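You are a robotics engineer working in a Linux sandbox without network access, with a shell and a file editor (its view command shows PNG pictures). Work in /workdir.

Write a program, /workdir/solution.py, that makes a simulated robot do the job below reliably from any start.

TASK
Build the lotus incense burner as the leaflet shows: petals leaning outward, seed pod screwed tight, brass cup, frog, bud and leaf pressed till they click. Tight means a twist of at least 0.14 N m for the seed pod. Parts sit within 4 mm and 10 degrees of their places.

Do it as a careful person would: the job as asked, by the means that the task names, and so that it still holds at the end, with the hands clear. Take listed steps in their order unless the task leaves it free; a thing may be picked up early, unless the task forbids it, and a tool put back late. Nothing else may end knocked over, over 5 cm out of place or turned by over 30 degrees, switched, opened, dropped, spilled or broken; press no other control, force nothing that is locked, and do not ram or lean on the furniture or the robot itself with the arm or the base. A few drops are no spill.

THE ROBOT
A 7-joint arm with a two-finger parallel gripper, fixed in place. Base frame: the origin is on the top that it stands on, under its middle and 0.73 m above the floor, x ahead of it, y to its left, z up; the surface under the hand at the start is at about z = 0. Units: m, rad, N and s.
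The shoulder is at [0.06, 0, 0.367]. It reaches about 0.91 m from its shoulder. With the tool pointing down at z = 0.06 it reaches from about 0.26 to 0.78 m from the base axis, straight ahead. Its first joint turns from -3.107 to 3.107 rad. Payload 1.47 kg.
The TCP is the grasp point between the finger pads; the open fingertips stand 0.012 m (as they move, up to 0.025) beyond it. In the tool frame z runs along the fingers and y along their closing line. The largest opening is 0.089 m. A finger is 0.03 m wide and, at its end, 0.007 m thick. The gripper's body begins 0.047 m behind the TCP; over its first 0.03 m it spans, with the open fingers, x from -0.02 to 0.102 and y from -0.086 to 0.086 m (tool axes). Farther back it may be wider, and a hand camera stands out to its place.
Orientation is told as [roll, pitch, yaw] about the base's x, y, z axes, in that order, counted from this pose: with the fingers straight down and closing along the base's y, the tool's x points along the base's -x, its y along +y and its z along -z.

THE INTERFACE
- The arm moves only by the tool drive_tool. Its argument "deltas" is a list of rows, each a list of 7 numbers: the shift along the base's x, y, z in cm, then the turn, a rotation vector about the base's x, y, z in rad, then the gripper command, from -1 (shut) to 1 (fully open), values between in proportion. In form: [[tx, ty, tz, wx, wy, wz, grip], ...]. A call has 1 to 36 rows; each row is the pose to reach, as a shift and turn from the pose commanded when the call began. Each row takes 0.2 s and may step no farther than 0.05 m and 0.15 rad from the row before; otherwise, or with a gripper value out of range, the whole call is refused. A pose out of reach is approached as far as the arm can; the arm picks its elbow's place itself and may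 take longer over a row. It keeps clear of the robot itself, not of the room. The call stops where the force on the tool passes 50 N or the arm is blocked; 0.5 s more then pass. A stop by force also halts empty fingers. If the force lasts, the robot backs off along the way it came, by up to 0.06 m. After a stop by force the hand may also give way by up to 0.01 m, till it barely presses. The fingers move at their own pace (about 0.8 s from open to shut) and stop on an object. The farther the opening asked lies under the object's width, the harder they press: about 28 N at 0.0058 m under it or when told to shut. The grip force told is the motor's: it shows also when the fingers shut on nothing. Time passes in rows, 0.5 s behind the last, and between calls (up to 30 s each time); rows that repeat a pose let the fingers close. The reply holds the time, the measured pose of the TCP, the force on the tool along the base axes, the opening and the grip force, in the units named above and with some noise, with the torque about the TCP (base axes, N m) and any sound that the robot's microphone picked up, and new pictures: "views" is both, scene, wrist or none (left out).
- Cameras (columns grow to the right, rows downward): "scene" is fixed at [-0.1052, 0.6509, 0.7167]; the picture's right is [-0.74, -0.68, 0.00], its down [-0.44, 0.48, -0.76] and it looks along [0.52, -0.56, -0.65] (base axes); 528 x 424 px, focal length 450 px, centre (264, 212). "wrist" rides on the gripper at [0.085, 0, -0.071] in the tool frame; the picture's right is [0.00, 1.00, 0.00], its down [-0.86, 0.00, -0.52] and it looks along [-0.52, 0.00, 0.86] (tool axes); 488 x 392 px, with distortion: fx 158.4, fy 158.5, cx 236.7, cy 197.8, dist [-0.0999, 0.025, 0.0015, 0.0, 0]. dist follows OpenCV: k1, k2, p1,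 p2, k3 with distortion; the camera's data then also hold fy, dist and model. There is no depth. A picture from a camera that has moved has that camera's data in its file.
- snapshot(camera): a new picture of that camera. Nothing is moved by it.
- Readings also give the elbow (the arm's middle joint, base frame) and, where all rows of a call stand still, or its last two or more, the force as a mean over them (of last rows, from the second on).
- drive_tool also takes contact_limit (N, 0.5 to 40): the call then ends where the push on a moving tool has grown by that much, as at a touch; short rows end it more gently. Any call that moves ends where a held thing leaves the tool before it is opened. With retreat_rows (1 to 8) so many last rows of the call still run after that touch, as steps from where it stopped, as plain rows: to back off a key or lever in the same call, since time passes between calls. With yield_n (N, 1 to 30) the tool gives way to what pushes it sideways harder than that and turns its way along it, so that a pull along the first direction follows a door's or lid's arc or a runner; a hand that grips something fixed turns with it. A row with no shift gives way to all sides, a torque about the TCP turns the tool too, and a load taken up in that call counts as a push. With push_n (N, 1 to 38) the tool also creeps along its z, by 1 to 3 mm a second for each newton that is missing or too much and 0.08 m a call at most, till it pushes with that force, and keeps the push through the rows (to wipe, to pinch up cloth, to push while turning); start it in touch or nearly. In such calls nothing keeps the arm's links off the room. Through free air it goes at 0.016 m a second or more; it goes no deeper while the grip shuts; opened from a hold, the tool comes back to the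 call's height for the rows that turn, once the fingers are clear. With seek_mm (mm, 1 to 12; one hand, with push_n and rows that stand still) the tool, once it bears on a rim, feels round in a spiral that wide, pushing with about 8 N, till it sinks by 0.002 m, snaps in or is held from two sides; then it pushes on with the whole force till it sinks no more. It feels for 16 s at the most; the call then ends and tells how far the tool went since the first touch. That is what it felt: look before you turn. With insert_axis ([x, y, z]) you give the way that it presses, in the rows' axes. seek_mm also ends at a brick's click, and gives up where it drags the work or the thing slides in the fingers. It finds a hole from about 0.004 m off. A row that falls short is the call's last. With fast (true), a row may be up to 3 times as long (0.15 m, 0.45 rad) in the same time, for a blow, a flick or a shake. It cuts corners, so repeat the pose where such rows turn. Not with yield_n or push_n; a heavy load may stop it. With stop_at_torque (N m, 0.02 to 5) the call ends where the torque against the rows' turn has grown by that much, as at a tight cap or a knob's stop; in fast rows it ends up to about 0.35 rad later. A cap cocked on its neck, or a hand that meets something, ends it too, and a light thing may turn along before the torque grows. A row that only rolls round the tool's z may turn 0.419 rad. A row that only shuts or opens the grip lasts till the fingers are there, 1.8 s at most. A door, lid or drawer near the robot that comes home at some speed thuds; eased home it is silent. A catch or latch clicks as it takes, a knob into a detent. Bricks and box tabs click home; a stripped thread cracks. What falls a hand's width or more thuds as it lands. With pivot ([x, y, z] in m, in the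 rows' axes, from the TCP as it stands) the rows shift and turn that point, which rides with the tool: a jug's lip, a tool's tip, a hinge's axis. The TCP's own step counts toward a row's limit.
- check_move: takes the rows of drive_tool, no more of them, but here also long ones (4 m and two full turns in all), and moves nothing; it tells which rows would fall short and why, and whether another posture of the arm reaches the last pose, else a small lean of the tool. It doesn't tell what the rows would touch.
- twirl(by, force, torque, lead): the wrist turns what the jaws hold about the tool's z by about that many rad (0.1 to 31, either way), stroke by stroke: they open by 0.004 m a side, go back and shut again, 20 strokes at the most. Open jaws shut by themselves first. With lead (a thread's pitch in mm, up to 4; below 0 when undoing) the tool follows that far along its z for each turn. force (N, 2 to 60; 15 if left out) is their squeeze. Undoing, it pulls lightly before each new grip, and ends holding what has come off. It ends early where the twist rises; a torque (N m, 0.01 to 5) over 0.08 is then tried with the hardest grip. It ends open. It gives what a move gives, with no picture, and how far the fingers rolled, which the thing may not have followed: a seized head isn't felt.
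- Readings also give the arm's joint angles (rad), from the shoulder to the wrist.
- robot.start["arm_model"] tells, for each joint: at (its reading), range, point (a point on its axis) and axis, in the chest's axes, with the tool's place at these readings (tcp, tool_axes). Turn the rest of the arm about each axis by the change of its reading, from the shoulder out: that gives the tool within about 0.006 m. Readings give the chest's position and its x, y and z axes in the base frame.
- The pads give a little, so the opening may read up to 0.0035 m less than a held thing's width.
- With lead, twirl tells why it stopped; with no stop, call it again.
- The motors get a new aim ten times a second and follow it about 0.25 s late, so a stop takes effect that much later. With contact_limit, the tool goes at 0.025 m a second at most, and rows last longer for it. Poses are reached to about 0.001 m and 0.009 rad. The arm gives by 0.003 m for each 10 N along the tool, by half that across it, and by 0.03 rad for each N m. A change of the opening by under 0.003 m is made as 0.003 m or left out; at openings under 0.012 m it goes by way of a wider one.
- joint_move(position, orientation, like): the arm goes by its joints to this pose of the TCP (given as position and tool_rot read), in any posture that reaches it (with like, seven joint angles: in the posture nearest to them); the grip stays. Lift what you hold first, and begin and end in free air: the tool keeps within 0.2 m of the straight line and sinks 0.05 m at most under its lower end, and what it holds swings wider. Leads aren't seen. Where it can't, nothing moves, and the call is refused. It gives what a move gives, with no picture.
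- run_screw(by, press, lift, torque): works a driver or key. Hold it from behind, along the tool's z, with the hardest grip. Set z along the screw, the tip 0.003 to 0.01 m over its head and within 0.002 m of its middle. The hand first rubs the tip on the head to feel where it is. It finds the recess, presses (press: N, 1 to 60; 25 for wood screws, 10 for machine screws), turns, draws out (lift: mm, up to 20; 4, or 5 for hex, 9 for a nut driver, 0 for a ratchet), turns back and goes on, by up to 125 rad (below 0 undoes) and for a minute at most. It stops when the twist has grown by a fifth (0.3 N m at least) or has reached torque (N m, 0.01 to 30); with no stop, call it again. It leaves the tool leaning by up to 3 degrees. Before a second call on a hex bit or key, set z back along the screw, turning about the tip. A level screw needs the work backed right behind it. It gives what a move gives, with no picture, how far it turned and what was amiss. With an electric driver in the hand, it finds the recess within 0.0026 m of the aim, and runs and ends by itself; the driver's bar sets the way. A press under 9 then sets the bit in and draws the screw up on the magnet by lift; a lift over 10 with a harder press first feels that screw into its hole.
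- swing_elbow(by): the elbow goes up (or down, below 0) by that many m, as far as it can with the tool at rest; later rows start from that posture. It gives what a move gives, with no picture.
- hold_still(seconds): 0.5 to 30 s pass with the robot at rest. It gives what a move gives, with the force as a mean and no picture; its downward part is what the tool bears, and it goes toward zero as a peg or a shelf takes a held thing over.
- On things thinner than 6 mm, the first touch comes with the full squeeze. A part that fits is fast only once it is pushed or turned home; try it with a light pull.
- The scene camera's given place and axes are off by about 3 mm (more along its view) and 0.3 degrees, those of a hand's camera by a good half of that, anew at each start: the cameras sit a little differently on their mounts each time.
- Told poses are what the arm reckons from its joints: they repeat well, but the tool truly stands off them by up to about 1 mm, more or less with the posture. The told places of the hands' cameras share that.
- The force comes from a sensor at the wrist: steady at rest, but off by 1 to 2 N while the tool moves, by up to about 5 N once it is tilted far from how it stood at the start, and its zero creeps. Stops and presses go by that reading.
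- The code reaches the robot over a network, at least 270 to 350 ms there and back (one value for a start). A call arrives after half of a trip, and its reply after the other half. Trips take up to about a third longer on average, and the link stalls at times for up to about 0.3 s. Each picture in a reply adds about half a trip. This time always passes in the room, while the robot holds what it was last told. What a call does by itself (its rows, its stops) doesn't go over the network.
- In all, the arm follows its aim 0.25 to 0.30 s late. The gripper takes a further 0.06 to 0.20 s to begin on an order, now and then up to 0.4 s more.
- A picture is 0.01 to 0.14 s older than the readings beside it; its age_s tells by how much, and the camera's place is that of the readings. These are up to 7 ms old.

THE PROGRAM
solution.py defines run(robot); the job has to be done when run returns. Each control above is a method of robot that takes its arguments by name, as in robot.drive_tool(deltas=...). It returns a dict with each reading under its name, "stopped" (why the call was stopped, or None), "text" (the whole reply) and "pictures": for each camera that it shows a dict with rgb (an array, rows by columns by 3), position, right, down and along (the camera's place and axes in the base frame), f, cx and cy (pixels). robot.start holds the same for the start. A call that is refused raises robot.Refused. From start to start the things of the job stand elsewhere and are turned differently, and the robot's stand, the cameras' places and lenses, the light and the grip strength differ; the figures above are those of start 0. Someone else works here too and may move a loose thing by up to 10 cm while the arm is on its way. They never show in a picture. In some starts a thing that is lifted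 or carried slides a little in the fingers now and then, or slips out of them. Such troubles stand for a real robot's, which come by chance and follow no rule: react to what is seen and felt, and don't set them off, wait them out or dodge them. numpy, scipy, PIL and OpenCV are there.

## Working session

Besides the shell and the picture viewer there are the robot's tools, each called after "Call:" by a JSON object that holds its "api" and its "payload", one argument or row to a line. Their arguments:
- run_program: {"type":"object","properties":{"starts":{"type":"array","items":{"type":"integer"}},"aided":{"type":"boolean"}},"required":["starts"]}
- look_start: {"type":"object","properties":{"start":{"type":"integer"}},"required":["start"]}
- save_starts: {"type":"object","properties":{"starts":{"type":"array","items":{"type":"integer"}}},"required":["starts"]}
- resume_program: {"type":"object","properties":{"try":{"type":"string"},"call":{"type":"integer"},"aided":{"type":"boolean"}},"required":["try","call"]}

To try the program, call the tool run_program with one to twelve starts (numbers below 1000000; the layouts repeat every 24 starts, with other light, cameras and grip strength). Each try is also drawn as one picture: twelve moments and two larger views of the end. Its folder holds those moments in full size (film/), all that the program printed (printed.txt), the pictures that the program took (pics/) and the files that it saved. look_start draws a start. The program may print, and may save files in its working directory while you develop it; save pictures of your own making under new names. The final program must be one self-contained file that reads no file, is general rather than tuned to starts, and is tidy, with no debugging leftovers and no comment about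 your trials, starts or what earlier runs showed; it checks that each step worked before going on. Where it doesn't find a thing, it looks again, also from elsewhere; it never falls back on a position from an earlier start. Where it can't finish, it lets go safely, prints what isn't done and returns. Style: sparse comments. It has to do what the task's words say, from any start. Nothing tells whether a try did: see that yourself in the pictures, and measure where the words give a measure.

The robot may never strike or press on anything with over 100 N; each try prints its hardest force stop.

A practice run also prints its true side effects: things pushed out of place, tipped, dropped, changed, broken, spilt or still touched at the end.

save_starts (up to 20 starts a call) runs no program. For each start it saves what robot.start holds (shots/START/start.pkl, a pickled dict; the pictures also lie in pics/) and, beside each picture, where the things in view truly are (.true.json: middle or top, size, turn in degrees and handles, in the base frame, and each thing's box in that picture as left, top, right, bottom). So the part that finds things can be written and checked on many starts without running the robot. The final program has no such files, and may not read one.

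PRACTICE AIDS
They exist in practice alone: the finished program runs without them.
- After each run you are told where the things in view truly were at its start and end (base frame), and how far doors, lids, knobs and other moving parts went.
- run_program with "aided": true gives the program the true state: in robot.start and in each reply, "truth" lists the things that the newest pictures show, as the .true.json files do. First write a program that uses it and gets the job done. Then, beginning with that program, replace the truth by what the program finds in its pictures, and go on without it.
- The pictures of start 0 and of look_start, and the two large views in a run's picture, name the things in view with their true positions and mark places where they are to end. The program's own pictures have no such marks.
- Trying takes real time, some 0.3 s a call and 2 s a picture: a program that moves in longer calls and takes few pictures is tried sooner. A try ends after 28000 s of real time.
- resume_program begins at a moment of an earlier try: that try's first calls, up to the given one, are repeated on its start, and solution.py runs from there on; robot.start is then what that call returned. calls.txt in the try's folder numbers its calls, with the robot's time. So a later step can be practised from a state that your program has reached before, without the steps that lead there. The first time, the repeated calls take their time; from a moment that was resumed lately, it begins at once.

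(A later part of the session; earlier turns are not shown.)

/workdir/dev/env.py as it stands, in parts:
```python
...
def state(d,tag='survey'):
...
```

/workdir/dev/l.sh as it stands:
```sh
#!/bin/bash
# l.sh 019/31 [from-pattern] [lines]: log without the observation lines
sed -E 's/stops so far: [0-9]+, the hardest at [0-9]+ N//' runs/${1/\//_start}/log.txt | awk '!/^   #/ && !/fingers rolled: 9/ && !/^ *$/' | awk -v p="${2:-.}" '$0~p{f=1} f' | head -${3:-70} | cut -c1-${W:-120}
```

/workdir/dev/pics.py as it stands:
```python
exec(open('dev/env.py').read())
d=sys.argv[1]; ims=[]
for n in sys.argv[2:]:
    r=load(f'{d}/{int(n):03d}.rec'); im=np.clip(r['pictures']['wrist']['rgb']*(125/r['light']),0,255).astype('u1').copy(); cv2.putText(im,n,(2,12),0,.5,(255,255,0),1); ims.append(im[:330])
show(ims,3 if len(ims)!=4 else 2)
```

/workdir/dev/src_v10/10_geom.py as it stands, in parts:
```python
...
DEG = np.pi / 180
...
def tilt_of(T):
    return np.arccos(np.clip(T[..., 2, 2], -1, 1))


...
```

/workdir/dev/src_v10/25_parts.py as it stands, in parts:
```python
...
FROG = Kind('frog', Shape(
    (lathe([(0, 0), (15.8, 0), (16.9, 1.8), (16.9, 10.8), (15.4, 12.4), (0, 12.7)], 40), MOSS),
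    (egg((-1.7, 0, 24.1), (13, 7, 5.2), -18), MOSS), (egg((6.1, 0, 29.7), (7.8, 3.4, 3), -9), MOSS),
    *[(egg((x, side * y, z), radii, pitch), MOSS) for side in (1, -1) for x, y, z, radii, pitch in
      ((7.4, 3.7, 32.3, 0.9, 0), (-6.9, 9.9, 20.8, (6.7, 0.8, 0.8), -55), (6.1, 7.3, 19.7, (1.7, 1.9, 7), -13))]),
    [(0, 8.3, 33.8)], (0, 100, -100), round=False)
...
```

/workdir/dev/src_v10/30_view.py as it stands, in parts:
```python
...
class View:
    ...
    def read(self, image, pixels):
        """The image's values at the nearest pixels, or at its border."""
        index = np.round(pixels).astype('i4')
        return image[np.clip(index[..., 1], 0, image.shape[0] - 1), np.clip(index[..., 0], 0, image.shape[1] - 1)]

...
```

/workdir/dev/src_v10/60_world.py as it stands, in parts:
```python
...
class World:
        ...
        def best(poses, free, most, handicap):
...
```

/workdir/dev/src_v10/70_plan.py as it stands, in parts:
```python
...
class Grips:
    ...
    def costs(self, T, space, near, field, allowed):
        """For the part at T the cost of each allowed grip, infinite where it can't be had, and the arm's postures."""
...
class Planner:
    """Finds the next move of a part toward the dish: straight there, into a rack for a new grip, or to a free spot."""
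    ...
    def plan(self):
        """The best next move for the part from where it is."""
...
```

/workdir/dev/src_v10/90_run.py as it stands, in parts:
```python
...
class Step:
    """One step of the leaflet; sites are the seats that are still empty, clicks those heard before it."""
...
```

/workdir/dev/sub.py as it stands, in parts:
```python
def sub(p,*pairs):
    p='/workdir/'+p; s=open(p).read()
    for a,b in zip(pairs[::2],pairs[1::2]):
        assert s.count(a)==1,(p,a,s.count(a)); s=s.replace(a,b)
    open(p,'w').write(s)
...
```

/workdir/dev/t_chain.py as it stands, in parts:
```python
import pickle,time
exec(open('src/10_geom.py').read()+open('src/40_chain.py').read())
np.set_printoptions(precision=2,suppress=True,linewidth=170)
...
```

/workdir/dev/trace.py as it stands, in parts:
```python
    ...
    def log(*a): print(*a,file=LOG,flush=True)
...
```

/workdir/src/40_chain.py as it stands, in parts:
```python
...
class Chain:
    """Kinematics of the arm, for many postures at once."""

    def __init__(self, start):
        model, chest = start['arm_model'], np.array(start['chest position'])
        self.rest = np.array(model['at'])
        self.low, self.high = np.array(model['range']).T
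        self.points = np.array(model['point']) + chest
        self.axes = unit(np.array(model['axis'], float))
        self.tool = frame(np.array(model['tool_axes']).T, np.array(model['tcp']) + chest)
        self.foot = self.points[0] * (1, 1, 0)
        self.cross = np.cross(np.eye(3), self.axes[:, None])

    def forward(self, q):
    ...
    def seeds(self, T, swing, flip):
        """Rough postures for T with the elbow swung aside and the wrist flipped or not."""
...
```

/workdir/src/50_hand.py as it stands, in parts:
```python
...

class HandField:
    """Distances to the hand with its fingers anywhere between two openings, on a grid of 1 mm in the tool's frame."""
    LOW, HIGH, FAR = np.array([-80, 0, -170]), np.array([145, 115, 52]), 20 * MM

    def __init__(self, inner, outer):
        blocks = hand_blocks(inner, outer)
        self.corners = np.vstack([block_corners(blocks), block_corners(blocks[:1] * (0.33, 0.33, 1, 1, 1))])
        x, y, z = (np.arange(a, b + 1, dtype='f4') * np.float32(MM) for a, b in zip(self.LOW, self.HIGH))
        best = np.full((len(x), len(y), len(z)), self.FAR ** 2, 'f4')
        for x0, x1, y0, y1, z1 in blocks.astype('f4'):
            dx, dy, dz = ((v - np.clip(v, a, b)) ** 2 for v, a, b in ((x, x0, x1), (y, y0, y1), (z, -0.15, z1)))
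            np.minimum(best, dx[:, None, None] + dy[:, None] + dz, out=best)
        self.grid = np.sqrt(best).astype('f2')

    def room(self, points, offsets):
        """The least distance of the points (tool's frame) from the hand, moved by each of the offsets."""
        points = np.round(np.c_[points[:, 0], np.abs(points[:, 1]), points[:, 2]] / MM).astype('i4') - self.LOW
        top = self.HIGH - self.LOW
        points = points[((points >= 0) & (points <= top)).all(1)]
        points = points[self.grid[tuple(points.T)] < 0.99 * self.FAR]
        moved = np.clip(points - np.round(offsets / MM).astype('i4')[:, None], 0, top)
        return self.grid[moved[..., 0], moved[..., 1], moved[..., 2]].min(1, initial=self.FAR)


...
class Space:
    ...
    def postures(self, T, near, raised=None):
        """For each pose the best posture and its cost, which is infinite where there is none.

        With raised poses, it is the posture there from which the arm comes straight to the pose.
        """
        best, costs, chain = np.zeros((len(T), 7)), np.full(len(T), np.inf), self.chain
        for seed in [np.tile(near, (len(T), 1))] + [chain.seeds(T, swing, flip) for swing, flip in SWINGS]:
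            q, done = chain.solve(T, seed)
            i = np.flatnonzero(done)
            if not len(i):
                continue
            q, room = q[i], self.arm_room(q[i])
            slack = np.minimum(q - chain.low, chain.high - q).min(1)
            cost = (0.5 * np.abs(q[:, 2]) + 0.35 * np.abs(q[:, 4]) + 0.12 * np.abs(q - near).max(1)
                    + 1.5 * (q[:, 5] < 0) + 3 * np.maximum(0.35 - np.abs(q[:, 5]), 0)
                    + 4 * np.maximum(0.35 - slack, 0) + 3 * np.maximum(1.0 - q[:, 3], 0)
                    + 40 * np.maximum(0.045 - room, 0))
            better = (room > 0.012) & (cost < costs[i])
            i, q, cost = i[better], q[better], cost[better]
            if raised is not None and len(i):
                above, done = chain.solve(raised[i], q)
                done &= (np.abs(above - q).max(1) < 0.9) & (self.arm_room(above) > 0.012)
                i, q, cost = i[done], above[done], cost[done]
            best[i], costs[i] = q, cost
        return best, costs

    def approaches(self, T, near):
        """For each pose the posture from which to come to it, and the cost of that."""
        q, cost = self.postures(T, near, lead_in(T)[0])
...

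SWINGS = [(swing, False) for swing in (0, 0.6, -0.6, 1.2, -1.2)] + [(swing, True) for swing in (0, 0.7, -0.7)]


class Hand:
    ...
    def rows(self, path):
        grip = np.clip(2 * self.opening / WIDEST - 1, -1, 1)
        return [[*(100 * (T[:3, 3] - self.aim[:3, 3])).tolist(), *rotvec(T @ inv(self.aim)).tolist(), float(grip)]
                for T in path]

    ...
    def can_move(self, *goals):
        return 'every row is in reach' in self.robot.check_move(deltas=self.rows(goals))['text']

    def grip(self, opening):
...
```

```bash
cd /workdir && export OMP_NUM_THREADS=1; grep -n "no plan" runs/038_start98/log.txt | head -3; awk '/no plan/{f=1} f' runs/038_start98/log.txt | awk '!/^   #/' | grep -v "^  seated\|^  held" | cut -c1-110 | head -75; ls runs/038_start98/*.state | tail -32 | sed 's/.*\///' | tr '\n' ' '; cat dev/t_turn.py
```

```text
78:! no plan 0s
102:! no plan 0s
107:! no plan 0s
! no plan 0s
#107 c321 t714 pink petal 181,-444,6 t68 y-20 m0.84 v2
  plan 6.8 spot -26,-397,29 t69 y-160 lean 2 3 pad -4,0,20  in 5s
#116 c356 t786 pink petal -26,-396,27 t71 y-162 m0.84 v2
  plan 3.4 rack -56,-367,19 t0 y135 lean 59 12 pad -11,-0,19  in 3s
#127 c385 t844 pink petal -56,-366,20 t2 y135 m0.87 v2
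  plan 0.6 dish 185,-242,41 t0 y-165 lean 14 12 pad -11,-0,19  out 0s
TICK pink petal #135 c405 t888
#138 c412 t901 pink petal -43,-562,7 t69 y129 m0.84 v2
! no plan 0s
! drag -24,-3,0
    press 3 -60.5,-542.4,7.5 F 0,0,-0
#142 c434 t943 pink petal -43,-561,7 t69 y130 m0.85 v2
#144 c441 t956 pink petal 185,-567,8 t69 y-23 m0.73 v2
! no plan 0s
#146 c448 t969 pink petal -43,-562,7 t70 y130 m0.82 v2
! no plan 0s
! drag -24,-3,0
    press 3 -60.3,-542.7,7.5 F -0,-0,-0
#150 c468 t1008 pink petal -44,-561,7 t69 y128 m0.80 v2
! no plan 0s
#152 c476 t1022 pink petal 185,-568,8 t69 y-25 m0.68 v2
! no plan 0s
! drag -54,-7,0
    press 3 208.3,-581.8,9.9 F 0,-0,-0
#156 c506 t1076 pink petal 183,-561,7 t69 y-42 m0.83 v2
#158 c514 t1092 pink petal 182,-561,7 t69 y-43 m0.85 v2
! no plan 0s
#160 c519 t1103 pink petal -44,-561,7 t69 y125 m0.81 v2
  plan 9.5 spot -26,-396,29 t69 y-160 lean 4 3 pad -10,0,23 tab in 9s
! drag -24,-3,0
    press 3 -60.5,-541.8,7.7 F 0,0,0
#164 c538 t1150 pink petal -44,-561,7 t69 y128 m0.81 v2
#166 c543 t1160 pink petal 182,-561,6 t69 y-43 m0.84 v2
! no plan 0s
#168 c547 t1169 pink petal -44,-561,6 t70 y129 m0.85 v2
! no plan 0s
! drag -24,-3,0
    press 3 -61.0,-541.2,7.6 F 0,1,0
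#172 c564 t1204 pink petal -45,-561,6 t68 y125 m0.82 v2
! no plan 0s
#174 c569 t1215 pink petal 183,-561,6 t68 y-37 m0.87 v2
! no plan 0s
! drag -44,-18,0
    press 3 204.4,-576.7,10.1 F 0,-0,0
#178 c599 t1268 pink petal 183,-560,7 t69 y-43 m0.84 v2
! no plan 0s
#180 c604 t1280 pink petal -45,-561,6 t69 y127 m0.85 v2
! no plan 0s
! drag -24,-3,0
    press 3 -61.0,-541.6,7.8 F -0,0,0
#184 c625 t1319 pink petal -44,-562,6 t69 y132 m0.82 v2
! no plan 0s
#186 c631 t1330 pink petal 183,-560,7 t69 y-44 m0.73 v2
! no plan 0s
! drag -44,-18,0
    press 3 204.2,-576.5,10.0 F 1,-0,0
#190 c663 t1387 pink petal 184,-559,7 t69 y-47 m0.87 v2
#192 c669 t1400 pink petal 184,-559,8 t68 y-31 m0.73 v2
! no plan 0s
#194 c673 t1408 pink petal -45,-562,7 t69 y130 m0.81 v2
! no plan 0s
! drag -24,-3,0
    press 3 -60.9,-541.6,7.6 F 0,0,0
#198 c693 t1446 pink petal -45,-562,7 t69 y127 m0.81 v2
! no plan 0s
#200 c700 t1461 pink petal 184,-559,7 t68 y-34 m0.79 v2
! no plan 0s
! drag -44,-18,0
    press 3 204.8,-576.4,10.1 F 0,0,1
#204 c732 t1521 pink petal 184,-558,7 t69 y-47 m0.84 v2
#206 c738 t1532 pink petal 184,-558,7 t69 y-47 m0.84 v2
! no plan 0s
#208 c742 t1541 pink petal -45,-561,7 t69 y126 m0.82 v2
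! no plan 0s
200.state 204.state 206.state 208.state 212.state 214.state 216.state 220.state 222.state 224.state 228.state 230.state 234.state 236.state 238.state 242.state 244.state 248.state 250.state 252.state 261.state 272.state 284.state 288.state 292.state 296.state 300.state 304.state 308.state 312.state end.state survey.state exec(open('dev/env.py').read())
def desc(T): return f'{(T[:3,3]*1000).round()} t{tilt_of(T)/DEG:.0f} y{heading(T[:3,0])/DEG:.0f}'
ST={}
def go(run,tag,x,y,as_kind=None):
    d='runs/'+run.replace('/','_start'); W,K=state(d,tag); W.snags=[]
    p=min(W.parts,key=lambda p:norm(p.T[:2,3]-(x*MM,y*MM)))
    if as_kind: p.kind=as_kind; p.T=shift(p.heart*LEVEL)@yawed(heading(p.T[:3,1])-np.pi/2)@as_kind.resting(as_kind.lies[1])
    st=Step(W.dish,0,*[r for r in STEPS if r[0] is p.kind][0]); print(run,p.kind.name,desc(p.T))
    for k in range(4):
        t0=time.time(); P=Planner(K,st,p,W.q); pl=P.plan()
        if pl is None:
            dr=P.drag(); print('  drag',dr and ((dr[2]*1000).round(),round(180-tilt_of(dr[0])/DEG)),round(time.time()-t0))
            if not dr: return
            p.T=shift(dr[2])@p.T; continue
        L=inv(pl.site.T)@pl.leave[0]
        print(f'  {pl.cost:.1f}','spot' if pl.site.fixture is None else 'fix',desc(pl.site.T),'lean',round(180-tilt_of(pl.take[0])/DEG),round(180-tilt_of(pl.leave[0])/DEG),'camup' if pl.take[0][2,0]>0 else 'camdown','tab'*int(pl.grips.hold[2]<0),(put(inv(L),pl.grips.hold)*1000).round(),round(time.time()-t0),flush=True)
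        if pl.site.fixture: return
        S=pl.site.T; down=abs(tilt_of(S)+p.kind.lies[1])<.02 and S[2,0]>0
        p.T=shift(put(S,p.kind.heart)*LEVEL)@yawed(heading(S[:3,1])-np.pi/2)@p.kind.resting(p.kind.lies[int(down)],W.ground(S[None,:3,3])[0])
if __name__=='__main__':
    a=sys.argv[1:]; go(a[0],a[1],float(a[2]),float(a[3]),WHITE_PETAL if len(a)>4 else None)
```

```bash
cd /workdir && export OMP_NUM_THREADS=1; sed -n 412,436p runs/038_start98/calls.txt | cut -c1-200; grep -n "press" dev/trace.py | cut -c1-260; python dev/pics.py runs/038_start98 136 139 140 143 153 154
```

```text
412 906.2 s joint_move
413 908.1 s joint_move
414 908.5 s check_move
415 911.1 s drive_tool
416 912.1 s drive_tool
417 915.5 s drive_tool
418 918.6 s drive_tool
419 920.9 s drive_tool
420 922.2 s drive_tool
421 923.5 s drive_tool
422 925.4 s drive_tool
423 926.7 s drive_tool
424 928.3 s drive_tool
425 930.2 s drive_tool
426 933.0 s drive_tool
427 934.7 s joint_move
428 936.6 s joint_move
429 937.7 s joint_move
430 938.8 s drive_tool
431 940.7 s joint_move
432 942.2 s joint_move
433 943.2 s drive_tool
434 946.2 s joint_move
435 948.2 s joint_move
436 949.3 s drive_tool
61:        if H.opening==0 and H.width<.002 and k.get('contact_limit') and r['stopped']: log('    press',k['contact_limit'],F(H.at[:3,3]-fingertip(0)*UP),'F',I(H.force,1))
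```

View /workdir/view/a.png

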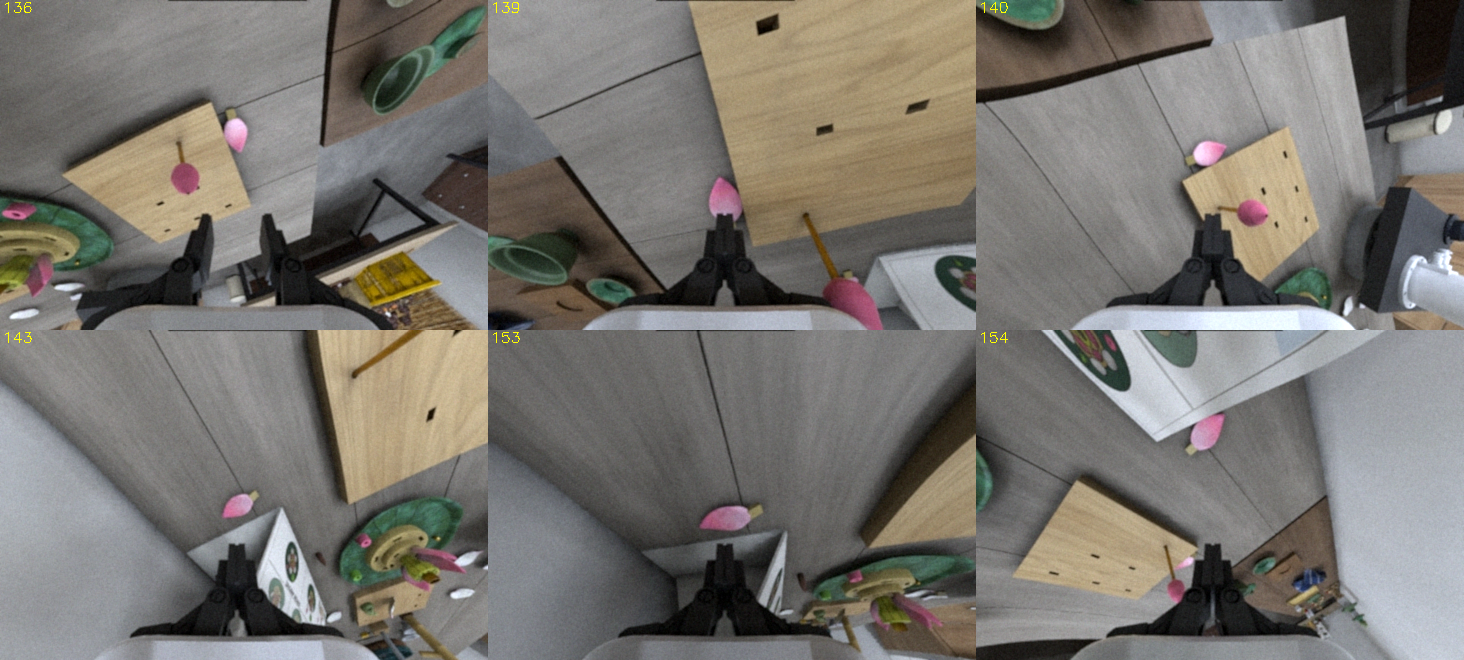

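```bash
cd /workdir && cat > dev/dragq.py <<'EOF'
import re,glob,numpy as np
for f in sorted(glob.glob('runs/03[68]_start*/log.txt')):
    L=[l for l in open(f).read().split('\n') if not l.startswith('   #')]; last=None; n=0
    for i,l in enumerate(L):
        m=re.match(r'#(\d+) c(\d+) t\d+ ([a-z ]+) (-?\d+),(-?\d+),(-?\d+) t(\d+) y(-?\d+)',l)
        if m: last=m
        d=re.match(r'! drag (-?\d+),(-?\d+)',l)
        if d:
            nxt=next((mm for mm in (re.match(r'#(\d+) c\d+ t\d+ ([a-z ]+) (-?\d+),(-?\d+),(-?\d+) t(\d+) y(-?\d+)',x) for x in L[i:i+8]) if mm),None)
            p=np.array([int(d[1]),int(d[2])]); n+=1
            if n>4: continue
            rel=(np.degrees(np.arctan2(p[1],p[0]))-int(last[8])+180)%360-180
            print(f[5:-8],'#'+last[1],'c'+last[2],last[3][:5],'t'+last[7],'pull',p,f'rel {rel:.0f}','moved',nxt and (int(nxt[3])-int(last[4]),int(nxt[4])-int(last[5])),L[i+1].strip()[:50])
EOF
python dev/dragq.py; cat dev/trace.py | sed -n 50,70p | cut -c1-240
```

```text
036_start103 #161 c456 pink  t70 pull [  9 -22] rel 92 moved (1, 0) confirm #161 -0.4,0.5,0.8
036_start103 #165 c477 pink  t70 pull [  9 -22] rel 92 moved (0, 0) press 3 308.2,-213.9,7.7 F 2,0,1
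036_start103 #169 c495 pink  t69 pull [  6 -23] rel 85 moved (-1, 1) press 3 308.4,-213.4,8.3 F 1,-0,1
036_start103 #173 c513 pink  t69 pull [  6 -23] rel 84 moved (3, -5) press 3 308.3,-212.8,7.8 F 1,-0,1
036_start104 #411 c996 white t52 pull [116 -31] rel -9 moved (13, 4) press 3 364.5,532.8,10.3 F 1,0,0
036_start104 #417 c1040 white t51 pull [104 -60] rel -28 moved (1, 1) press 3 372.5,531.4,48.4 F 1,0,1
036_start104 #421 c1052 white t51 pull [58 16] rel 17 moved (11, 8) press 3 373.2,534.1,11.1 F 1,1,1
036_start104 #425 c1085 white t50 pull [46 12] rel 27 moved (40, 10) press 3 385.0,536.6,11.1 F 2,0,1
036_start105 #446 c1100 white t51 pull [-7 54] rel -107 moved (-6, 53) press 3 10.5,241.8,11.0 F -0,0,0
036_start88 #177 c462 pink  t71 pull [54  0] rel -145 moved (39, -2) press 3 475.0,-57.2,7.9 F -0,0,1
036_start89 #268 c797 white t51 pull [ 51 -88] rel 48 moved (45, -78) press 3 367.6,561.7,10.0 F -1,0,-0
036_start90 #254 c680 white t51 pull [-54   0] rel 19 moved (-23, -3) press 3 244.8,578.5,11.6 F 0,-0,-0
036_start90 #258 c718 white t51 pull [-24   3] rel 24 moved (-14, 0) press 3 227.2,584.5,11.6 F 0,-1,-0
036_start90 #262 c742 white t51 pull [-17  -5] rel 49 moved (-4, 0) press 3 213.3,584.7,11.7 F 0,-1,-0
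036_start90 #266 c770 white t51 pull [-18  -2] rel 37 moved (0, 1) press 3 208.9,584.7,11.8 F 0,-1,-0
036_start91 #183 c511 pink  t69 pull [-11  41] rel 179 moved (-9, 34) press 3 454.9,-38.4,7.3 F 0,-0,0
036_start91 #317 c884 white t50 pull [-31 -18] rel 143 moved (-31, -19) press 3 189.1,438.6,9.3 F 0,-0,0
036_start91 #325 c916 white t51 pull [-31 -18] rel -174 moved (-32, -20) press 3 217.1,527.8,11.0 F 0,-0,1
036_start94 #482 c1138 white t50 pull [ 14 -11] rel -86 moved (-1, -2) press 3 576.6,-49.5,9.0 F 0,0,0
036_start94 #494 c1183 white t51 pull [  0 -60] rel -11 moved (-5, -33) press 3 687.6,65.1,8.8 F -0,0,1
038_start100 #283 c759 white t50 pull [-17   5] rel 126 moved (-20, 3) press 3 617.3,581.1,11.5 F -0,0,0
038_start101 #257 c660 pink  t69 pull [-23 -87] rel -168 moved (-27, -47) press 3 173.4,-129.4,10.3 F -1,-1,1
038_start101 #265 c704 pink  t69 pull [  0 -36] rel -147 moved (-7, -11) press 3 146.8,-174.5,9.8 F -1,-1,0
038_start106 #240 c591 pink  t69 pull [-29 -38] rel 99 moved (2, -2) press 3 488.1,-39.3,6.9 F -0,1,1
038_start106 #244 c623 pink  t69 pull [-26 -33] rel 93 moved (-1, -1) press 3 488.4,-40.9,7.2 F -1,1,1
038_start106 #248 c659 pink  t69 pull [-26 -33] rel 96 moved (1, -2) press 3 487.4,-42.7,7.0 F -0,1,0
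038_start106 #252 c690 pink  t69 pull [-30 -30] rel 88 moved (-2, -2) press 3 488.8,-45.1,7.2 F 0,2,1
038_start114 #409 c996 white t51 pull [-120    0] rel 18 moved (-103, 0) press 3 256.9,574.1,9.5 F -1,-1,2
038_start116 #152 c434 pink  t35 pull [-21 -50] rel -170 moved (-4, -6) press 3 36.0,-312.5,26.4 F 0,-0,1
038_start129 #317 c855 white t51 pull [-7 54] rel -107 moved (0, 0) ! #318 c861 advance the white petal has moved
038_start129 #321 c869 white t52 pull [-7 54] rel -107 moved (-6, 50) press 3 8.5,241.4,10.5 F 2,0,1
038_start97 #432 c1061 white t51 pull [50 21] rel -36 moved (39, 16) press 3 168.1,187.2,10.9 F 0,1,-1
038_start98 #138 c412 pink  t69 pull [-24  -3] rel 58 moved (0, 1) press 3 -60.5,-542.4,7.5 F 0,0,-0
038_start98 #146 c448 pink  t70 pull [-24  -3] rel 57 moved (-1, 1) press 3 -60.3,-542.7,7.5 F -0,-0,-0
038_start98 #152 c476 pink  t69 pull [-54  -7] rel -148 moved (-2, 7) press 3 208.3,-581.8,9.9 F 0,-0,-0
038_start98 #160 c519 pink  t69 pull [-24  -3] rel 62 moved (0, 0) press 3 -60.5,-541.8,7.7 F 0,0,0
        return r
    globals()['fit']=fit1; Worker.fv=Worker.fs=Worker.ss=Worker.lim=0
    def seated(S,r,p,site,v,but):
        R=inv(site.T)@r.T; log(f'  seated #{n[0]-1} s{r.support:.2f} m{r.merit:.2f}/{p.merit:.2f}',F(R[:3,3]),'r',F(rotvec(R),1/DEG))
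    wrap(Scout,'measure',seated)
    def ticked(J,r,st,p,site): log(f'TICK {p.kind.name} #{n[0]-1} c{calls[0]} t{J.hand.reply["t"]:.0f}')
    wrap(Job,'tick',ticked)
    def reached(K,T,P,v,*a):
        R=inv(P.step.sites[0].T)@P.part.T; log(f'  down #{n[0]-1} lean {180-tilt_of(T)/DEG:.0f} part',F(R[:3,3]),'r',F(rotvec(R),1/DEG))
    wrap(Worker,'reach_down',reached); wrap(Worker,'is_tight',lambda K,r,w:log('  tight',r,K.hand.reply['torque'],K.hand.force,calls[0]-K.c0),lambda K,w:setattr(K,'c0',calls[0]))
    def driven(H,r,path,**k):
        if H.opening==0 and H.width<.002 and k.get('contact_limit') and r['stopped']: log('    press',k['contact_limit'],F(H.at[:3,3]-fingertip(0)*UP),'F',I(H.force,1))
    wrap(Hand,'drive',driven)
    def noted(H,r,reply):
        calls[0]+=1
        x=[l[:130] for l in extra(reply) if l and not l.startswith(('stopped in row','mean force','picture','wrist','scene','pics','age','strokes','stops so far'))]
        if x and H.__dict__.get('aim') is not None: log('    ',*x)
    wrap(Hand,'note',noted); wrap(Hand,'can_move',lambda *a:calls.__setitem__(0,calls[0]+1))
    wrap(Hand,'grow_route',lambda H,r,*a:log('  grow',r and len(r),a[-1]))
    call0=Hand.call
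    def call(H,control,**k):
```

```bash
cd /workdir && export OMP_NUM_THREADS=1
cat dev/sub.py; head -12 src/10_geom.py; sed -n 1,49p dev/trace.py | cut -c1-230; sed -n 71,100p dev/trace.py | cut -c1-230; cat dev/e_frog.py | cut -c1-200 | head -30; ls dev/*.sh dev/e_*
```

```text
def sub(p,*pairs):
    p='/workdir/'+p; s=open(p).read()
    for a,b in zip(pairs[::2],pairs[1::2]):
        assert s.count(a)==1,(p,a,s.count(a)); s=s.replace(a,b)
    open(p,'w').write(s)
def cut(p,a,b,new):
    p='/workdir/'+p; s=open(p).read(); assert s.count(a)==1,(a,s.count(a)); i=s.index(a); j=s.index(b,i) if b else len(s)
    open(p,'w').write(s[:i]+new+s[j:])
"""Builds the lotus incense burner in the leaflet's order, guided by the wrist camera and by touch."""
from contextlib import suppress
from copy import copy
from functools import partial

import cv2
import numpy as np
from numpy.linalg import inv, norm
from scipy import ndimage
from scipy.interpolate import CubicSpline
from scipy.spatial import ConvexHull, cKDTree
from scipy.spatial.transform import Rotation
def _trace():
    import traceback,resource
    n=[0]; LOG=open('log.txt','w'); OBS={}
    def log(*a): print(*a,file=LOG,flush=True)
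    globals()['log']=log
    def wrap(cls,name,after=None,before=None,say=False):
        f=getattr(cls,name)
        def g(self,*a,**k):
            if before: before(self,*a,**k)
            try: r=f(self,*a,**k)
            except Setback as e:
                if say: log(f'! #{n[0]-1} c{calls[0]}',name,e)
                raise
            if after: after(self,r,*a,**k)
            return r
        setattr(cls,name,g)
    pic0=Scout.picture; calls=[0]
    def pic(self,reply=None):
        reply=reply or self.hand.drive([self.hand.aim],views='wrist'); v=pic0(self,reply); v.n=n[0]; W=self.world
        keep(reply,f'{n[0]:03d}',light=self.lens.light,corr=self.lens.correction); n[0]+=1; return v
    Scout.picture=pic
    def state(S,tag):
        W=S.world; pickle.dump(dict(light=S.lens.light,corr=S.lens.correction,dish=W.dish.T,racks=[(r.shape is PINK_RACK,r.T) for r in W.racks],leaflet=W.leaflet,wall=W.wall,q=S.hand.q,snags=W.snags,haunts=W.haunts,
            parts=[(p.kind.name,p.T,W.is_built_in(p) and p.site.seat) for p in W.parts],clutter=S.clutter.points.astype('f2')),open(f'{tag}.state','wb'))
    def I(v,k=1000): return ','.join(f'{x*k:.0f}' for x in v)
    def F(v,k=1000): return ','.join(f'{x*k:.1f}' for x in v)
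    def desc(T): return f'{I(T[:3,3])} t{tilt_of(T)/DEG:.0f} y{heading(T[:3,0])/DEG:.0f}'
    wrap(Scout,'survey',lambda S,r:(keep(S.hand.robot.start,'start'),state(S,'survey'),log('survey',S.hand.reply['t'],len(S.world.racks),' '.join(p.kind.name[:2]+f'{p.merit*100:.0f}/{tilt_of(p.T)/DEG:.0f}' for p in S.world.parts))
    wrap(Scout,'inspect',lambda S,r,p:(state(S,f'{n[0]:03d}'),log(f'#{n[0]} c{calls[0]} t{S.hand.reply["t"]:.0f} {p.kind.name} {desc(p.T)} m{p.merit:.2f} v{len(r)}')))
    wrap(Scout,'update',lambda S,r,p,v:r or log(f'! #{n[0]-1} forgot {p.kind.name} {desc(p.T)}'))
    wrap(Scout,'search_for',lambda S,r,k,near=None:log(f'  found #{n[0]-1}',desc(S.world.parts[-1].T),f'm{S.world.parts[-1].merit:.2f}'),say=True)
    def planned(P,r,*a):
        if r is None: log('! no plan',f'{time.process_time()-P.t0:.0f}s'); return
        L=inv(r.site.T)@r.leave[0]
        log(f'  {"re"*bool(a)}plan {r.cost:.1f}','dish' if r.site.fixture is P.world.dish else 'rack' if r.site.fixture else 'spot',desc(r.site.T),'lean',r.take and f'{180-tilt_of(r.take[0])/DEG:.0f}',f'{180-tilt_of(r.leave[0])/DE
    for nm in('plan','replan'): wrap(Planner,nm,planned,lambda P,*a:setattr(P,'t0',time.process_time()))
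    wrap(Planner,'drag',lambda P,r:log('! drag',r and I(r[2])))
    wrap(Worker,'confirm',lambda K,r,p,h,v,*a:log(f'  confirm #{v[-1].n}',F(r[:3,3])) if norm(r[:3,3])>.001 else 0)
    wrap(Worker,'pick',lambda K,r,p,pl,v:log(f'  held #{n[0]-1} w{K.hand.width*1000:.1f} s{K.ss:.2f}',F(put(K.held.in_tool,pl.grips.hold)),I(rotvec(K.held.in_tool@inv(K.was)),1/DEG)),lambda K,p,pl,v:setattr(K,'was',inv(pl.take[0])
    def observed(K,r,site,*a,**k):
        p=K.held.part; R=inv(site.T)@p.T; low=(0,0,0) if p.kind.spins else (0,0,-TAB)
        OBS[n[0]-1]=(p.kind.name,p.T,site.T); pickle.dump(OBS,open('obs.pkl','wb'))
        log(f'   #{n[0]-1} h{r[2,3]*1000:.1f}',F(put(R,low)[:2]),'r',F(rotvec(R)[:2 if p.kind.round else 3],1/DEG),f's{K.ss*100:.0f} f{K.fs*100:.0f}/{K.fv:.0f} F',I(K.hand.force,1),f'L{K.lim}' if K.hand.reply['stopped'] else '')
    wrap(Worker,'observe',observed); wrap(Worker,'push',before=lambda K,s,f,force,stir=0:setattr(Worker,'lim',force))
    fit0=fit; last=[0]
    def fit1(shape,*a,**k):
        r=fit0(shape,*a,**k); last[0]=r
        if shape in(HUB,PINK_RACK,WHITE_RACK): Worker.fs,Worker.fv=r[2],r[1]
        else: Worker.ss=r[2]
        try: return call0(H,control,**k)
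        except Setback as e:
            if 'like' in k: log('  refused',I(H.at[:3,3]),'>',I(k['position']),'q',I(k['like'],100))
            raise
    Hand.call=call
    wrap(Worker,'draw_out',lambda K,r,p,f:calls[0]-K.c0>2 and log('  rocked',calls[0]-K.c0),lambda K,*a:setattr(K,'c0',calls[0]))
    for nm in('advance','recover'): wrap(Job,nm,say=True)
    def limit(J,step):
        if J.hand.reply['t']>4300: step.patience=-1
    wrap(Job,'advance',before=limit)
    b0=Job.build
    def build(J):
        try: b0(J); log('DONE')
        except Setback: raise
        except Exception: log('! '+traceback.format_exc()); print(traceback.format_exc()[-300:])
        finally: log('end',J.hand.reply['t'],f'cpu {time.process_time():.0f} mem {resource.getrusage(0).ru_maxrss//1024}'); J.scout.clutter and state(J.scout,'end')
    Job.build=build
    globals()['print']=lambda *a,**k:__import__('builtins').print(*a,**k) if k or not ': ' in str(a[0]) or 'Not' in str(a[0]) or 'Error' in str(a[0]) else None
_trace()
MODEL={'arm_model': {'at': [-0.96045, 0.0569, 0.45605, 2.01987, -0.03072, 1.07181, 2.64871], 'range': [[-3.05433, 3.05433], [-2.02458, 2.05949], [-3.05433, 3.05433], [-0.05236, 3.15905], [-3.05433, 3.
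def run(robot):
    robot.start.update(MODEL); hand=Hand(robot); ch=hand.chain; sp=Space(ch); rnd=np.random.default_rng(0); out=open('log.txt','w')
    hand.grip(.034)
    for r,head,yaw in((.163,20,-4),(.177,16,-3),(.175,20,-24),(.186,20,-24),(.186,20,-4),(.177,-12,8)):
        T=shift(ch.foot+polar(head*DEG,r,.041))@yawed(yaw*DEG+np.pi)@frame(TOOL_DOWN,(0,0,0)); R=shift(0,0,.08)@T
        q,ok=ch.solve(np.tile(R,(500,1,1)),rnd.uniform(ch.low,ch.high,(500,7))*(1,.5,1,0,1,.5,1)+(0,0,0,2.7,0,0,0),60); q=q[ok]; q=q[sp.arm_room(q)>.005]
        C=[]
        for c in q[np.argsort(q[:,3])]:
            if not any(np.abs(c-o)[:6].max()<.45 for o in C): C.append(c)
        print('r',r,head,yaw,len(C),file=out,flush=True)
        for c in C[:9]:
            lo,ok=ch.solve(T[None],c[None]); rr=sp.arm_room(np.array([c,lo[0]]))
            try:
                hand.travel(R,c,sp); t=robot.check_move(deltas=hand.rows([T]))['text']
                res='OK' if 'every row' in t else t[:170].replace('\n',' ')
            except Setback as e: res='X '+str(e)[:40]
            print(' ',(c*100).astype(int),'got',(hand.q*100).astype(int)[:3],'lo',(lo[0]*100).astype(int)[[0,1,3]],(rr*1000).round(),res,file=out,flush=True)
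dev/build.sh
dev/e_close.py
dev/e_collect.py
dev/e_frog.py
dev/e_jump.py
dev/e_late.py
dev/e_peck.py
dev/e_screw.py
dev/l.sh
```

```bash
cd /workdir && export OMP_NUM_THREADS=1; cat dev/e_late.py | cut -c1-220; cat dev/t_frog.py | cut -c1-240; cat runs/039*/log.txt | cut -c1-150 | head -64; W=130 dev/l.sh 038/129 "frog" 22
```

```text
STEPS = STEPS[:2] + STEPS[4:]
exec(open('dev/env.py').read())
def cands(ch,sp,T,R):
    out=[]
    for sw in np.arange(-2.1,2.2,.15):
        for fl in(0,1):
            q,ok=ch.solve(R[None],ch.seeds(R[None],sw,fl))
            if ok[0] and not any(np.abs(q[0]-o).max()<.25 for o in out): out.append(q[0])
    return out
if __name__=='__main__':
  for run,tag in(('038_start129','364'),('038_start96','267'),('038_start99',None)):
    d='runs/'+run
    if not tag: tag=[l[1:4] for l in open(d+'/log.txt') if ' frog ' in l and l[0]=='#'][0]
    W,K=state(d,tag); W.snags=[]; p=[p for p in W.parts if p.kind is FROG][0]; st=Step(W.dish,0,*STEPS[4]); P=Planner(K,st,p,W.q); pl=P.plan()
    print(run,pl.cost,pl.site.fixture is W.dish,(pl.leave[1]*100).round(),pl.leave[0][:3,3].round(3))
    T=pl.leave[0]; R=shift(0,0,.08)@T
    for q in cands(W.chain,P.space,T,R):
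        lo,ok=W.chain.solve(T[None],q[None]); rr=P.space.arm_room(np.array([q,lo[0]]))
        if rr[0]>0: print('  ',(q*100).astype(int),(lo[0]*100).astype(int),ok[0],(rr*1000).round())
r 0.163 20 -4 7
  [ 174   -8 -129  281  290  -36 -239] got [ 179  -11 -131] lo [246 -92 303] [50.  3.] OK
  [ 198   17 -182  283 -268  -38  293] got [ 196   23 -185] lo [-12  29 287] [50. 48.] OK
  [ 191  -30 -128  288  241  -45 -174] got [ 192  -33 -127] lo [246 -93 303] [49.  3.] OK
  [ 185   47 -184  293 -217  -55  230] got [ 183   53 -184] lo [-13  29 287] [49. 48.] OK
  [ 206  -75 -136  298  192  -79 -121] got [ 205  -72 -135] lo [246 -93 303] [41.  3.] OK
  [ 213 -129 -150  302  167 -130 -105] got [ 213 -119 -147] lo [ 234 -120  301] [28. 13.] OK
  [ 169  138 -161  302 -163 -139  188] got [ 170  132 -163] lo [153 130 300] [27. 16.] OK
r 0.177 16 -3 7
  [ 213   -7 -177  276  293  -37 -253] got [ 199  -11 -160] lo [260 -58 303] [64.  3.] OK
  [ 169   15 -157  278 -273  -39  293] got [ 172   18 -164] lo [ -8  30 284] [64. 62.] OK
  [ 195  -28 -142  282  244  -44 -190] got [ 196  -32 -140] lo [260 -58 303] [63.  3.] OK
  [ 172   40 -174  286 -225  -52  233] got [ 172   45 -176] lo [-13  30 285] [63. 61.] OK
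  [ 203  -72 -141  293  194  -77 -134] got [ 202  -69 -140] lo [260 -59 303] [56.  3.] OK
  [ 162  113 -165  296 -173 -115  186] got [ 162  108 -166] lo [135 104 297] [45. 23.] OK
  [ 208 -137 -153  297  164 -138 -116] got [ 208 -130 -151] lo [ 222 -132  295] [41. 32.] OK
r 0.175 20 -24 8
  [ 213   -7 -170  276  293  -37 -209] got [ 201  -10 -156] lo [264 -62 303] [62.  2.] OK
  [ 170    7 -143  276 -293  -37 -265] got [ 174    5 -145] lo [ 25  34 274] [62. 56.] OK
  [ 201  -29 -139  284  242  -45 -144] got [ 202  -33 -139] lo [265 -62 303] [61.  2.] OK
  [ 182   31 -174  284 -239  -46  293] got [ 181   36 -177] lo [ -6  29 285] [62. 57.] OK
  [ 209  -72 -140  294  193  -78  -90] got [ 209  -70 -140] lo [265 -62 303] [54.  2.] OK
  [ 171   93 -169  296 -181  -96  234] got [ 171   92 -170] lo [131  81 301] [47. 12.] OK
  [ 168  146 -159  298 -160 -147  225] got [ 168  139 -160] lo [157 141 294] [40. 34.] OK
  [ 215 -148 -155  298  160 -149  -71] got [ 215 -137 -152] lo [ 225 -143  294] [39. 34.] OK
r 0.186 20 -24 9
  [-177   -8  204  273 -293  -38 -264] got [-168   -9  194] lo [-271  -35  270] [22. 67.] OK
  [ 247   -8 -204  273  293  -38 -210] got [ 233  -11 -187] lo [279 -47 303] [73.  6.] OK
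  [ 136    8 -110  273 -293  -38 -264] got [ 137    7 -109] lo [ 28  35 271] [73. 65.] OK
  [ -66    8  109  273  293  -38 -210] got [-67   7 110] lo [ 58  31 280] [22. 65.] OK
  [ 173   32 -165  280 -237  -47  293] got [ 174   35 -166] lo [  0  30 283] [73. 66.] OK
  [ 210  -36 -147  282  231  -50 -132] got [ 210  -39 -145] lo [279 -47 303] [72.  6.] OK
  [ 213  -83 -146  291  187  -88  -87] got [ 214  -79 -145] lo [258 -72 298] [61. 21.] OK
  [ 167  125 -162  294 -168 -127  230] got [ 167  119 -162] lo [148 120 293] [53. 38.] OK
  [ 216 -130 -152  294  166 -131  -75] got [ 217 -131 -152] lo [ 233 -125  292] [52. 40.] OK
r 0.186 20 -4 8
  [ 247   -8 -204  273  293  -38 -244] got [ 229  -10 -184] lo [279 -47 303] [73.  6.] OK
  [ -66    8  109  273  293  -38 -244] got [-61   7 102] lo [ 58  31 280] [22. 65.] OK
  [ 166   18 -149  276 -265  -41  293] got [ 169   22 -156] lo [  3  30 282] [73. 65.] OK
  [ 213  -20 -158  277  260  -41 -203] got [ 211  -25 -152] lo [279 -47 303] [72.  6.] OK
  [ 173   48 -169  285 -214  -58  232] got [ 172   53 -170] lo [102  45 303] [62.  4.] OK
  [ 210  -48 -144  285  214  -58 -148] got [ 210  -50 -143] lo [280 -47 303] [72.  6.] OK
  [ 214  -95 -147  292  180  -98 -118] got [ 214  -89 -147] lo [250 -85 296] [58. 27.] OK
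  [ 168  108 -164  293 -174 -111  198] got [ 168  105 -165] lo [141 101 294] [55. 32.] OK
r 0.177 -12 8 7
  [ 107    7 -137  276 -293  -37  251] got [ 114    8 -144] lo [-55  30 283] [64. 63.] OK
  [ 147  -15 -151  278  271  -39 -292] got [ 148  -22 -148] lo [293 -32 276] [63. 66.] OK
  [ 125   30 -172  283 -241  -45  184] got [ 125   34 -175] lo [-61  30 285] [63. 64.] OK
  [ 148  -41 -139  287  224  -52 -233] got [ 148  -45 -137] lo [293 -32 276] [63. 66.] OK
  [ 118   69 -173  293 -196  -75  134] got [ 118   71 -173] lo [ 59  58 303] [58.  3.] OK
  [ 113  116 -164  297 -172 -118  117] got [ 113  111 -165] lo [ 88 108 297] [44. 24.] OK
  [ 159 -134 -152  297  165 -135 -184] got [ 160 -130 -152] lo [ 175 -128  295] [42. 30.] OK
#364 c1016 t2203 frog 331,237,20 t1 y-173 m0.74 v2
  plan -0.2 dish 213,58,11 t0 y176 lean 1 0 pad 4,-0,22  in 1s
  held #367 w33.6 s0.17 4.2,1.0,21.1 -1,-1,1
  refused 326,236,191 > 441,205,283 q 94,-31,-26,271,138,-6,-75
  refused 441,205,284 > 384,92,240 q 110,-39,-45,275,206,-42,-143
! #368 c1035 advance the place is out of reach
  replan 1.3 dish 212,58,12 t0 y176 lean None 1 pad 4,1,21  in 0s
! #370 c1041 advance the place is out of reach
  replan 3.2 dish 213,58,12 t0 y176 lean None 1 pad 4,1,21  in 0s
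! #372 c1047 advance the place is out of reach
  replan 4.0 dish 213,58,12 t0 y176 lean None 1 pad 4,1,21  in 0s
! #374 c1053 advance the place is out of reach
  replan 4.7 dish 213,58,12 t0 y176 lean None 1 pad 4,1,21  in 0s
! #376 c1059 advance the place is out of reach
  replan 5.0 dish 213,58,12 t0 y176 lean None 1 pad 4,1,21  in 0s
! #378 c1065 advance the place is out of reach
  replan 5.7 dish 213,58,12 t0 y176 lean None 1 pad 4,1,21  in 0s
! #380 c1071 advance the place is out of reach
  replan 5.4 dish 213,58,12 t0 y176 lean None 1 pad 4,1,21  in 0s
! #382 c1077 advance the place is out of reach
  replan 5.4 dish 213,58,12 t0 y176 lean None 1 pad 4,1,21  in 0s
! #384 c1083 advance the place is out of reach
```

```bash
cd /workdir && export OMP_NUM_THREADS=1; cat > /tmp/ed1.py <<'EOF'
exec(open('dev/sub.py').read())
sub('src/10_geom.py','from functools import partial','from functools import lru_cache, partial')
sub('src/40_chain.py','''"""Kinematics of the arm, for many postures at once."""''','''"""Kinematics of the arm, for many postures at once; balks are postures from which it would not go on."""''',
'''        self.cross = np.cross(np.eye(3), self.axes[:, None])
''','''        self.cross, self.balks = np.cross(np.eye(3), self.axes[:, None]), []
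''')
sub('src/50_hand.py','class HandField:','@lru_cache(4)\nclass HandField:',
'''                i, q, cost = i[done], above[done], cost[done]
            best[i], costs[i] = q, cost
''','''                i, q, cost = i[done], above[done], cost[done]
            for balk in chain.balks:
                cost += 3 * np.exp(-(norm((q - balk)[:, :6], axis=1) / 0.7) ** 2)
            better = cost < costs[i]
            best[i[better]], costs[i[better]] = q[better], cost[better]
''',
'''SWINGS = [(swing, False) for swing in (0, 0.6, -0.6, 1.2, -1.2)] + [(swing, True) for swing in (0, 0.7, -0.7)]
''','''SWINGS = [(swing, False) for swing in (0, 0.6, -0.6, 1.2, -1.2)] + [(swing, True) for swing in (0, 0.7, -0.7)]
WIDE_SWINGS = [(swing, flip) for swing in (1.5, -1.5, 1.9, -1.9) for flip in (False, True)]
''',
'''        for seed in [np.tile(near, (len(T), 1))] + [chain.seeds(T, swing, flip) for swing, flip in SWINGS]:
''','''        swings = SWINGS + WIDE_SWINGS * bool(chain.balks)
        for seed in [np.tile(near, (len(T), 1))] + [chain.seeds(T, swing, flip) for swing, flip in swings]:
''',
'''        return 'every row is in reach' in self.robot.check_move(deltas=self.rows(goals))['text']
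''','''        is_in_reach = 'every row is in reach' in self.robot.check_move(deltas=self.rows(goals))['text']
        if not is_in_reach:
            self.chain.balks.append(self.q)
        return is_in_reach
''')
EOF
python /tmp/ed1.py; cat > dev/t_frog2.py <<'EOF'
exec(open('dev/env.py').read())
for run,tag,b in(('038_start129','364',[(1.18,-.08,-.72,2.84,2.96,-.35,0)]),('038_start96','267',[])):
    d='runs/'+run; W,K=state(d,tag); W.snags=[]; p=[p for p in W.parts if p.kind is FROG][0]; st=Step(W.dish,0,*STEPS[4]); W.chain.balks=[np.array(x) for x in b]
    for k in range(5):
        t0=time.time(); P=Planner(K,st,p,W.q); pl=P.plan()
        print(run,f'{pl.cost:.1f}',pl.site.fixture is W.dish,(pl.leave[1]*100).round(),round(180-tilt_of(pl.leave[0])/DEG),f'{time.time()-t0:.0f}s',flush=True); W.chain.balks.append(pl.leave[1])
EOF
timeout 500 python dev/t_frog2.py
```

```text
038_start129 0.5 True [ 190.  -39. -122.  291.  234.  -51. -161.] 0 2s
038_start129 2.6 True [ 135.  -10.  -89.  282.  293.  -39. -240.] 0 2s
038_start129 4.0 True [ 190.  -39. -122.  291.  234.  -51. -161.] 0 2s
038_start129 6.1 True [ 135.  -10.  -89.  282.  293.  -39. -240.] 0 2s
038_start129 7.5 True [ 190.  -39. -122.  291.  234.  -51. -161.] 0 54s
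038_start96 0.1 True [ 193.  -47. -132.  289.  222.  -58. -161.] 0 2s
038_start96 0.9 True [ 123.  -21.  -55.  295.  250.  -33. -180.] 7 2s
038_start96 2.8 True [  88.  -16.  -29.  292.  271.  -30. -209.] 7 2s
038_start96 3.3 True [ 193.  -47. -132.  289.  222.  -58. -161.] 0 2s
038_start96 5.2 True [ 157.  -31.  -80.  300.  225.  -41. -147.] 7 2s
```

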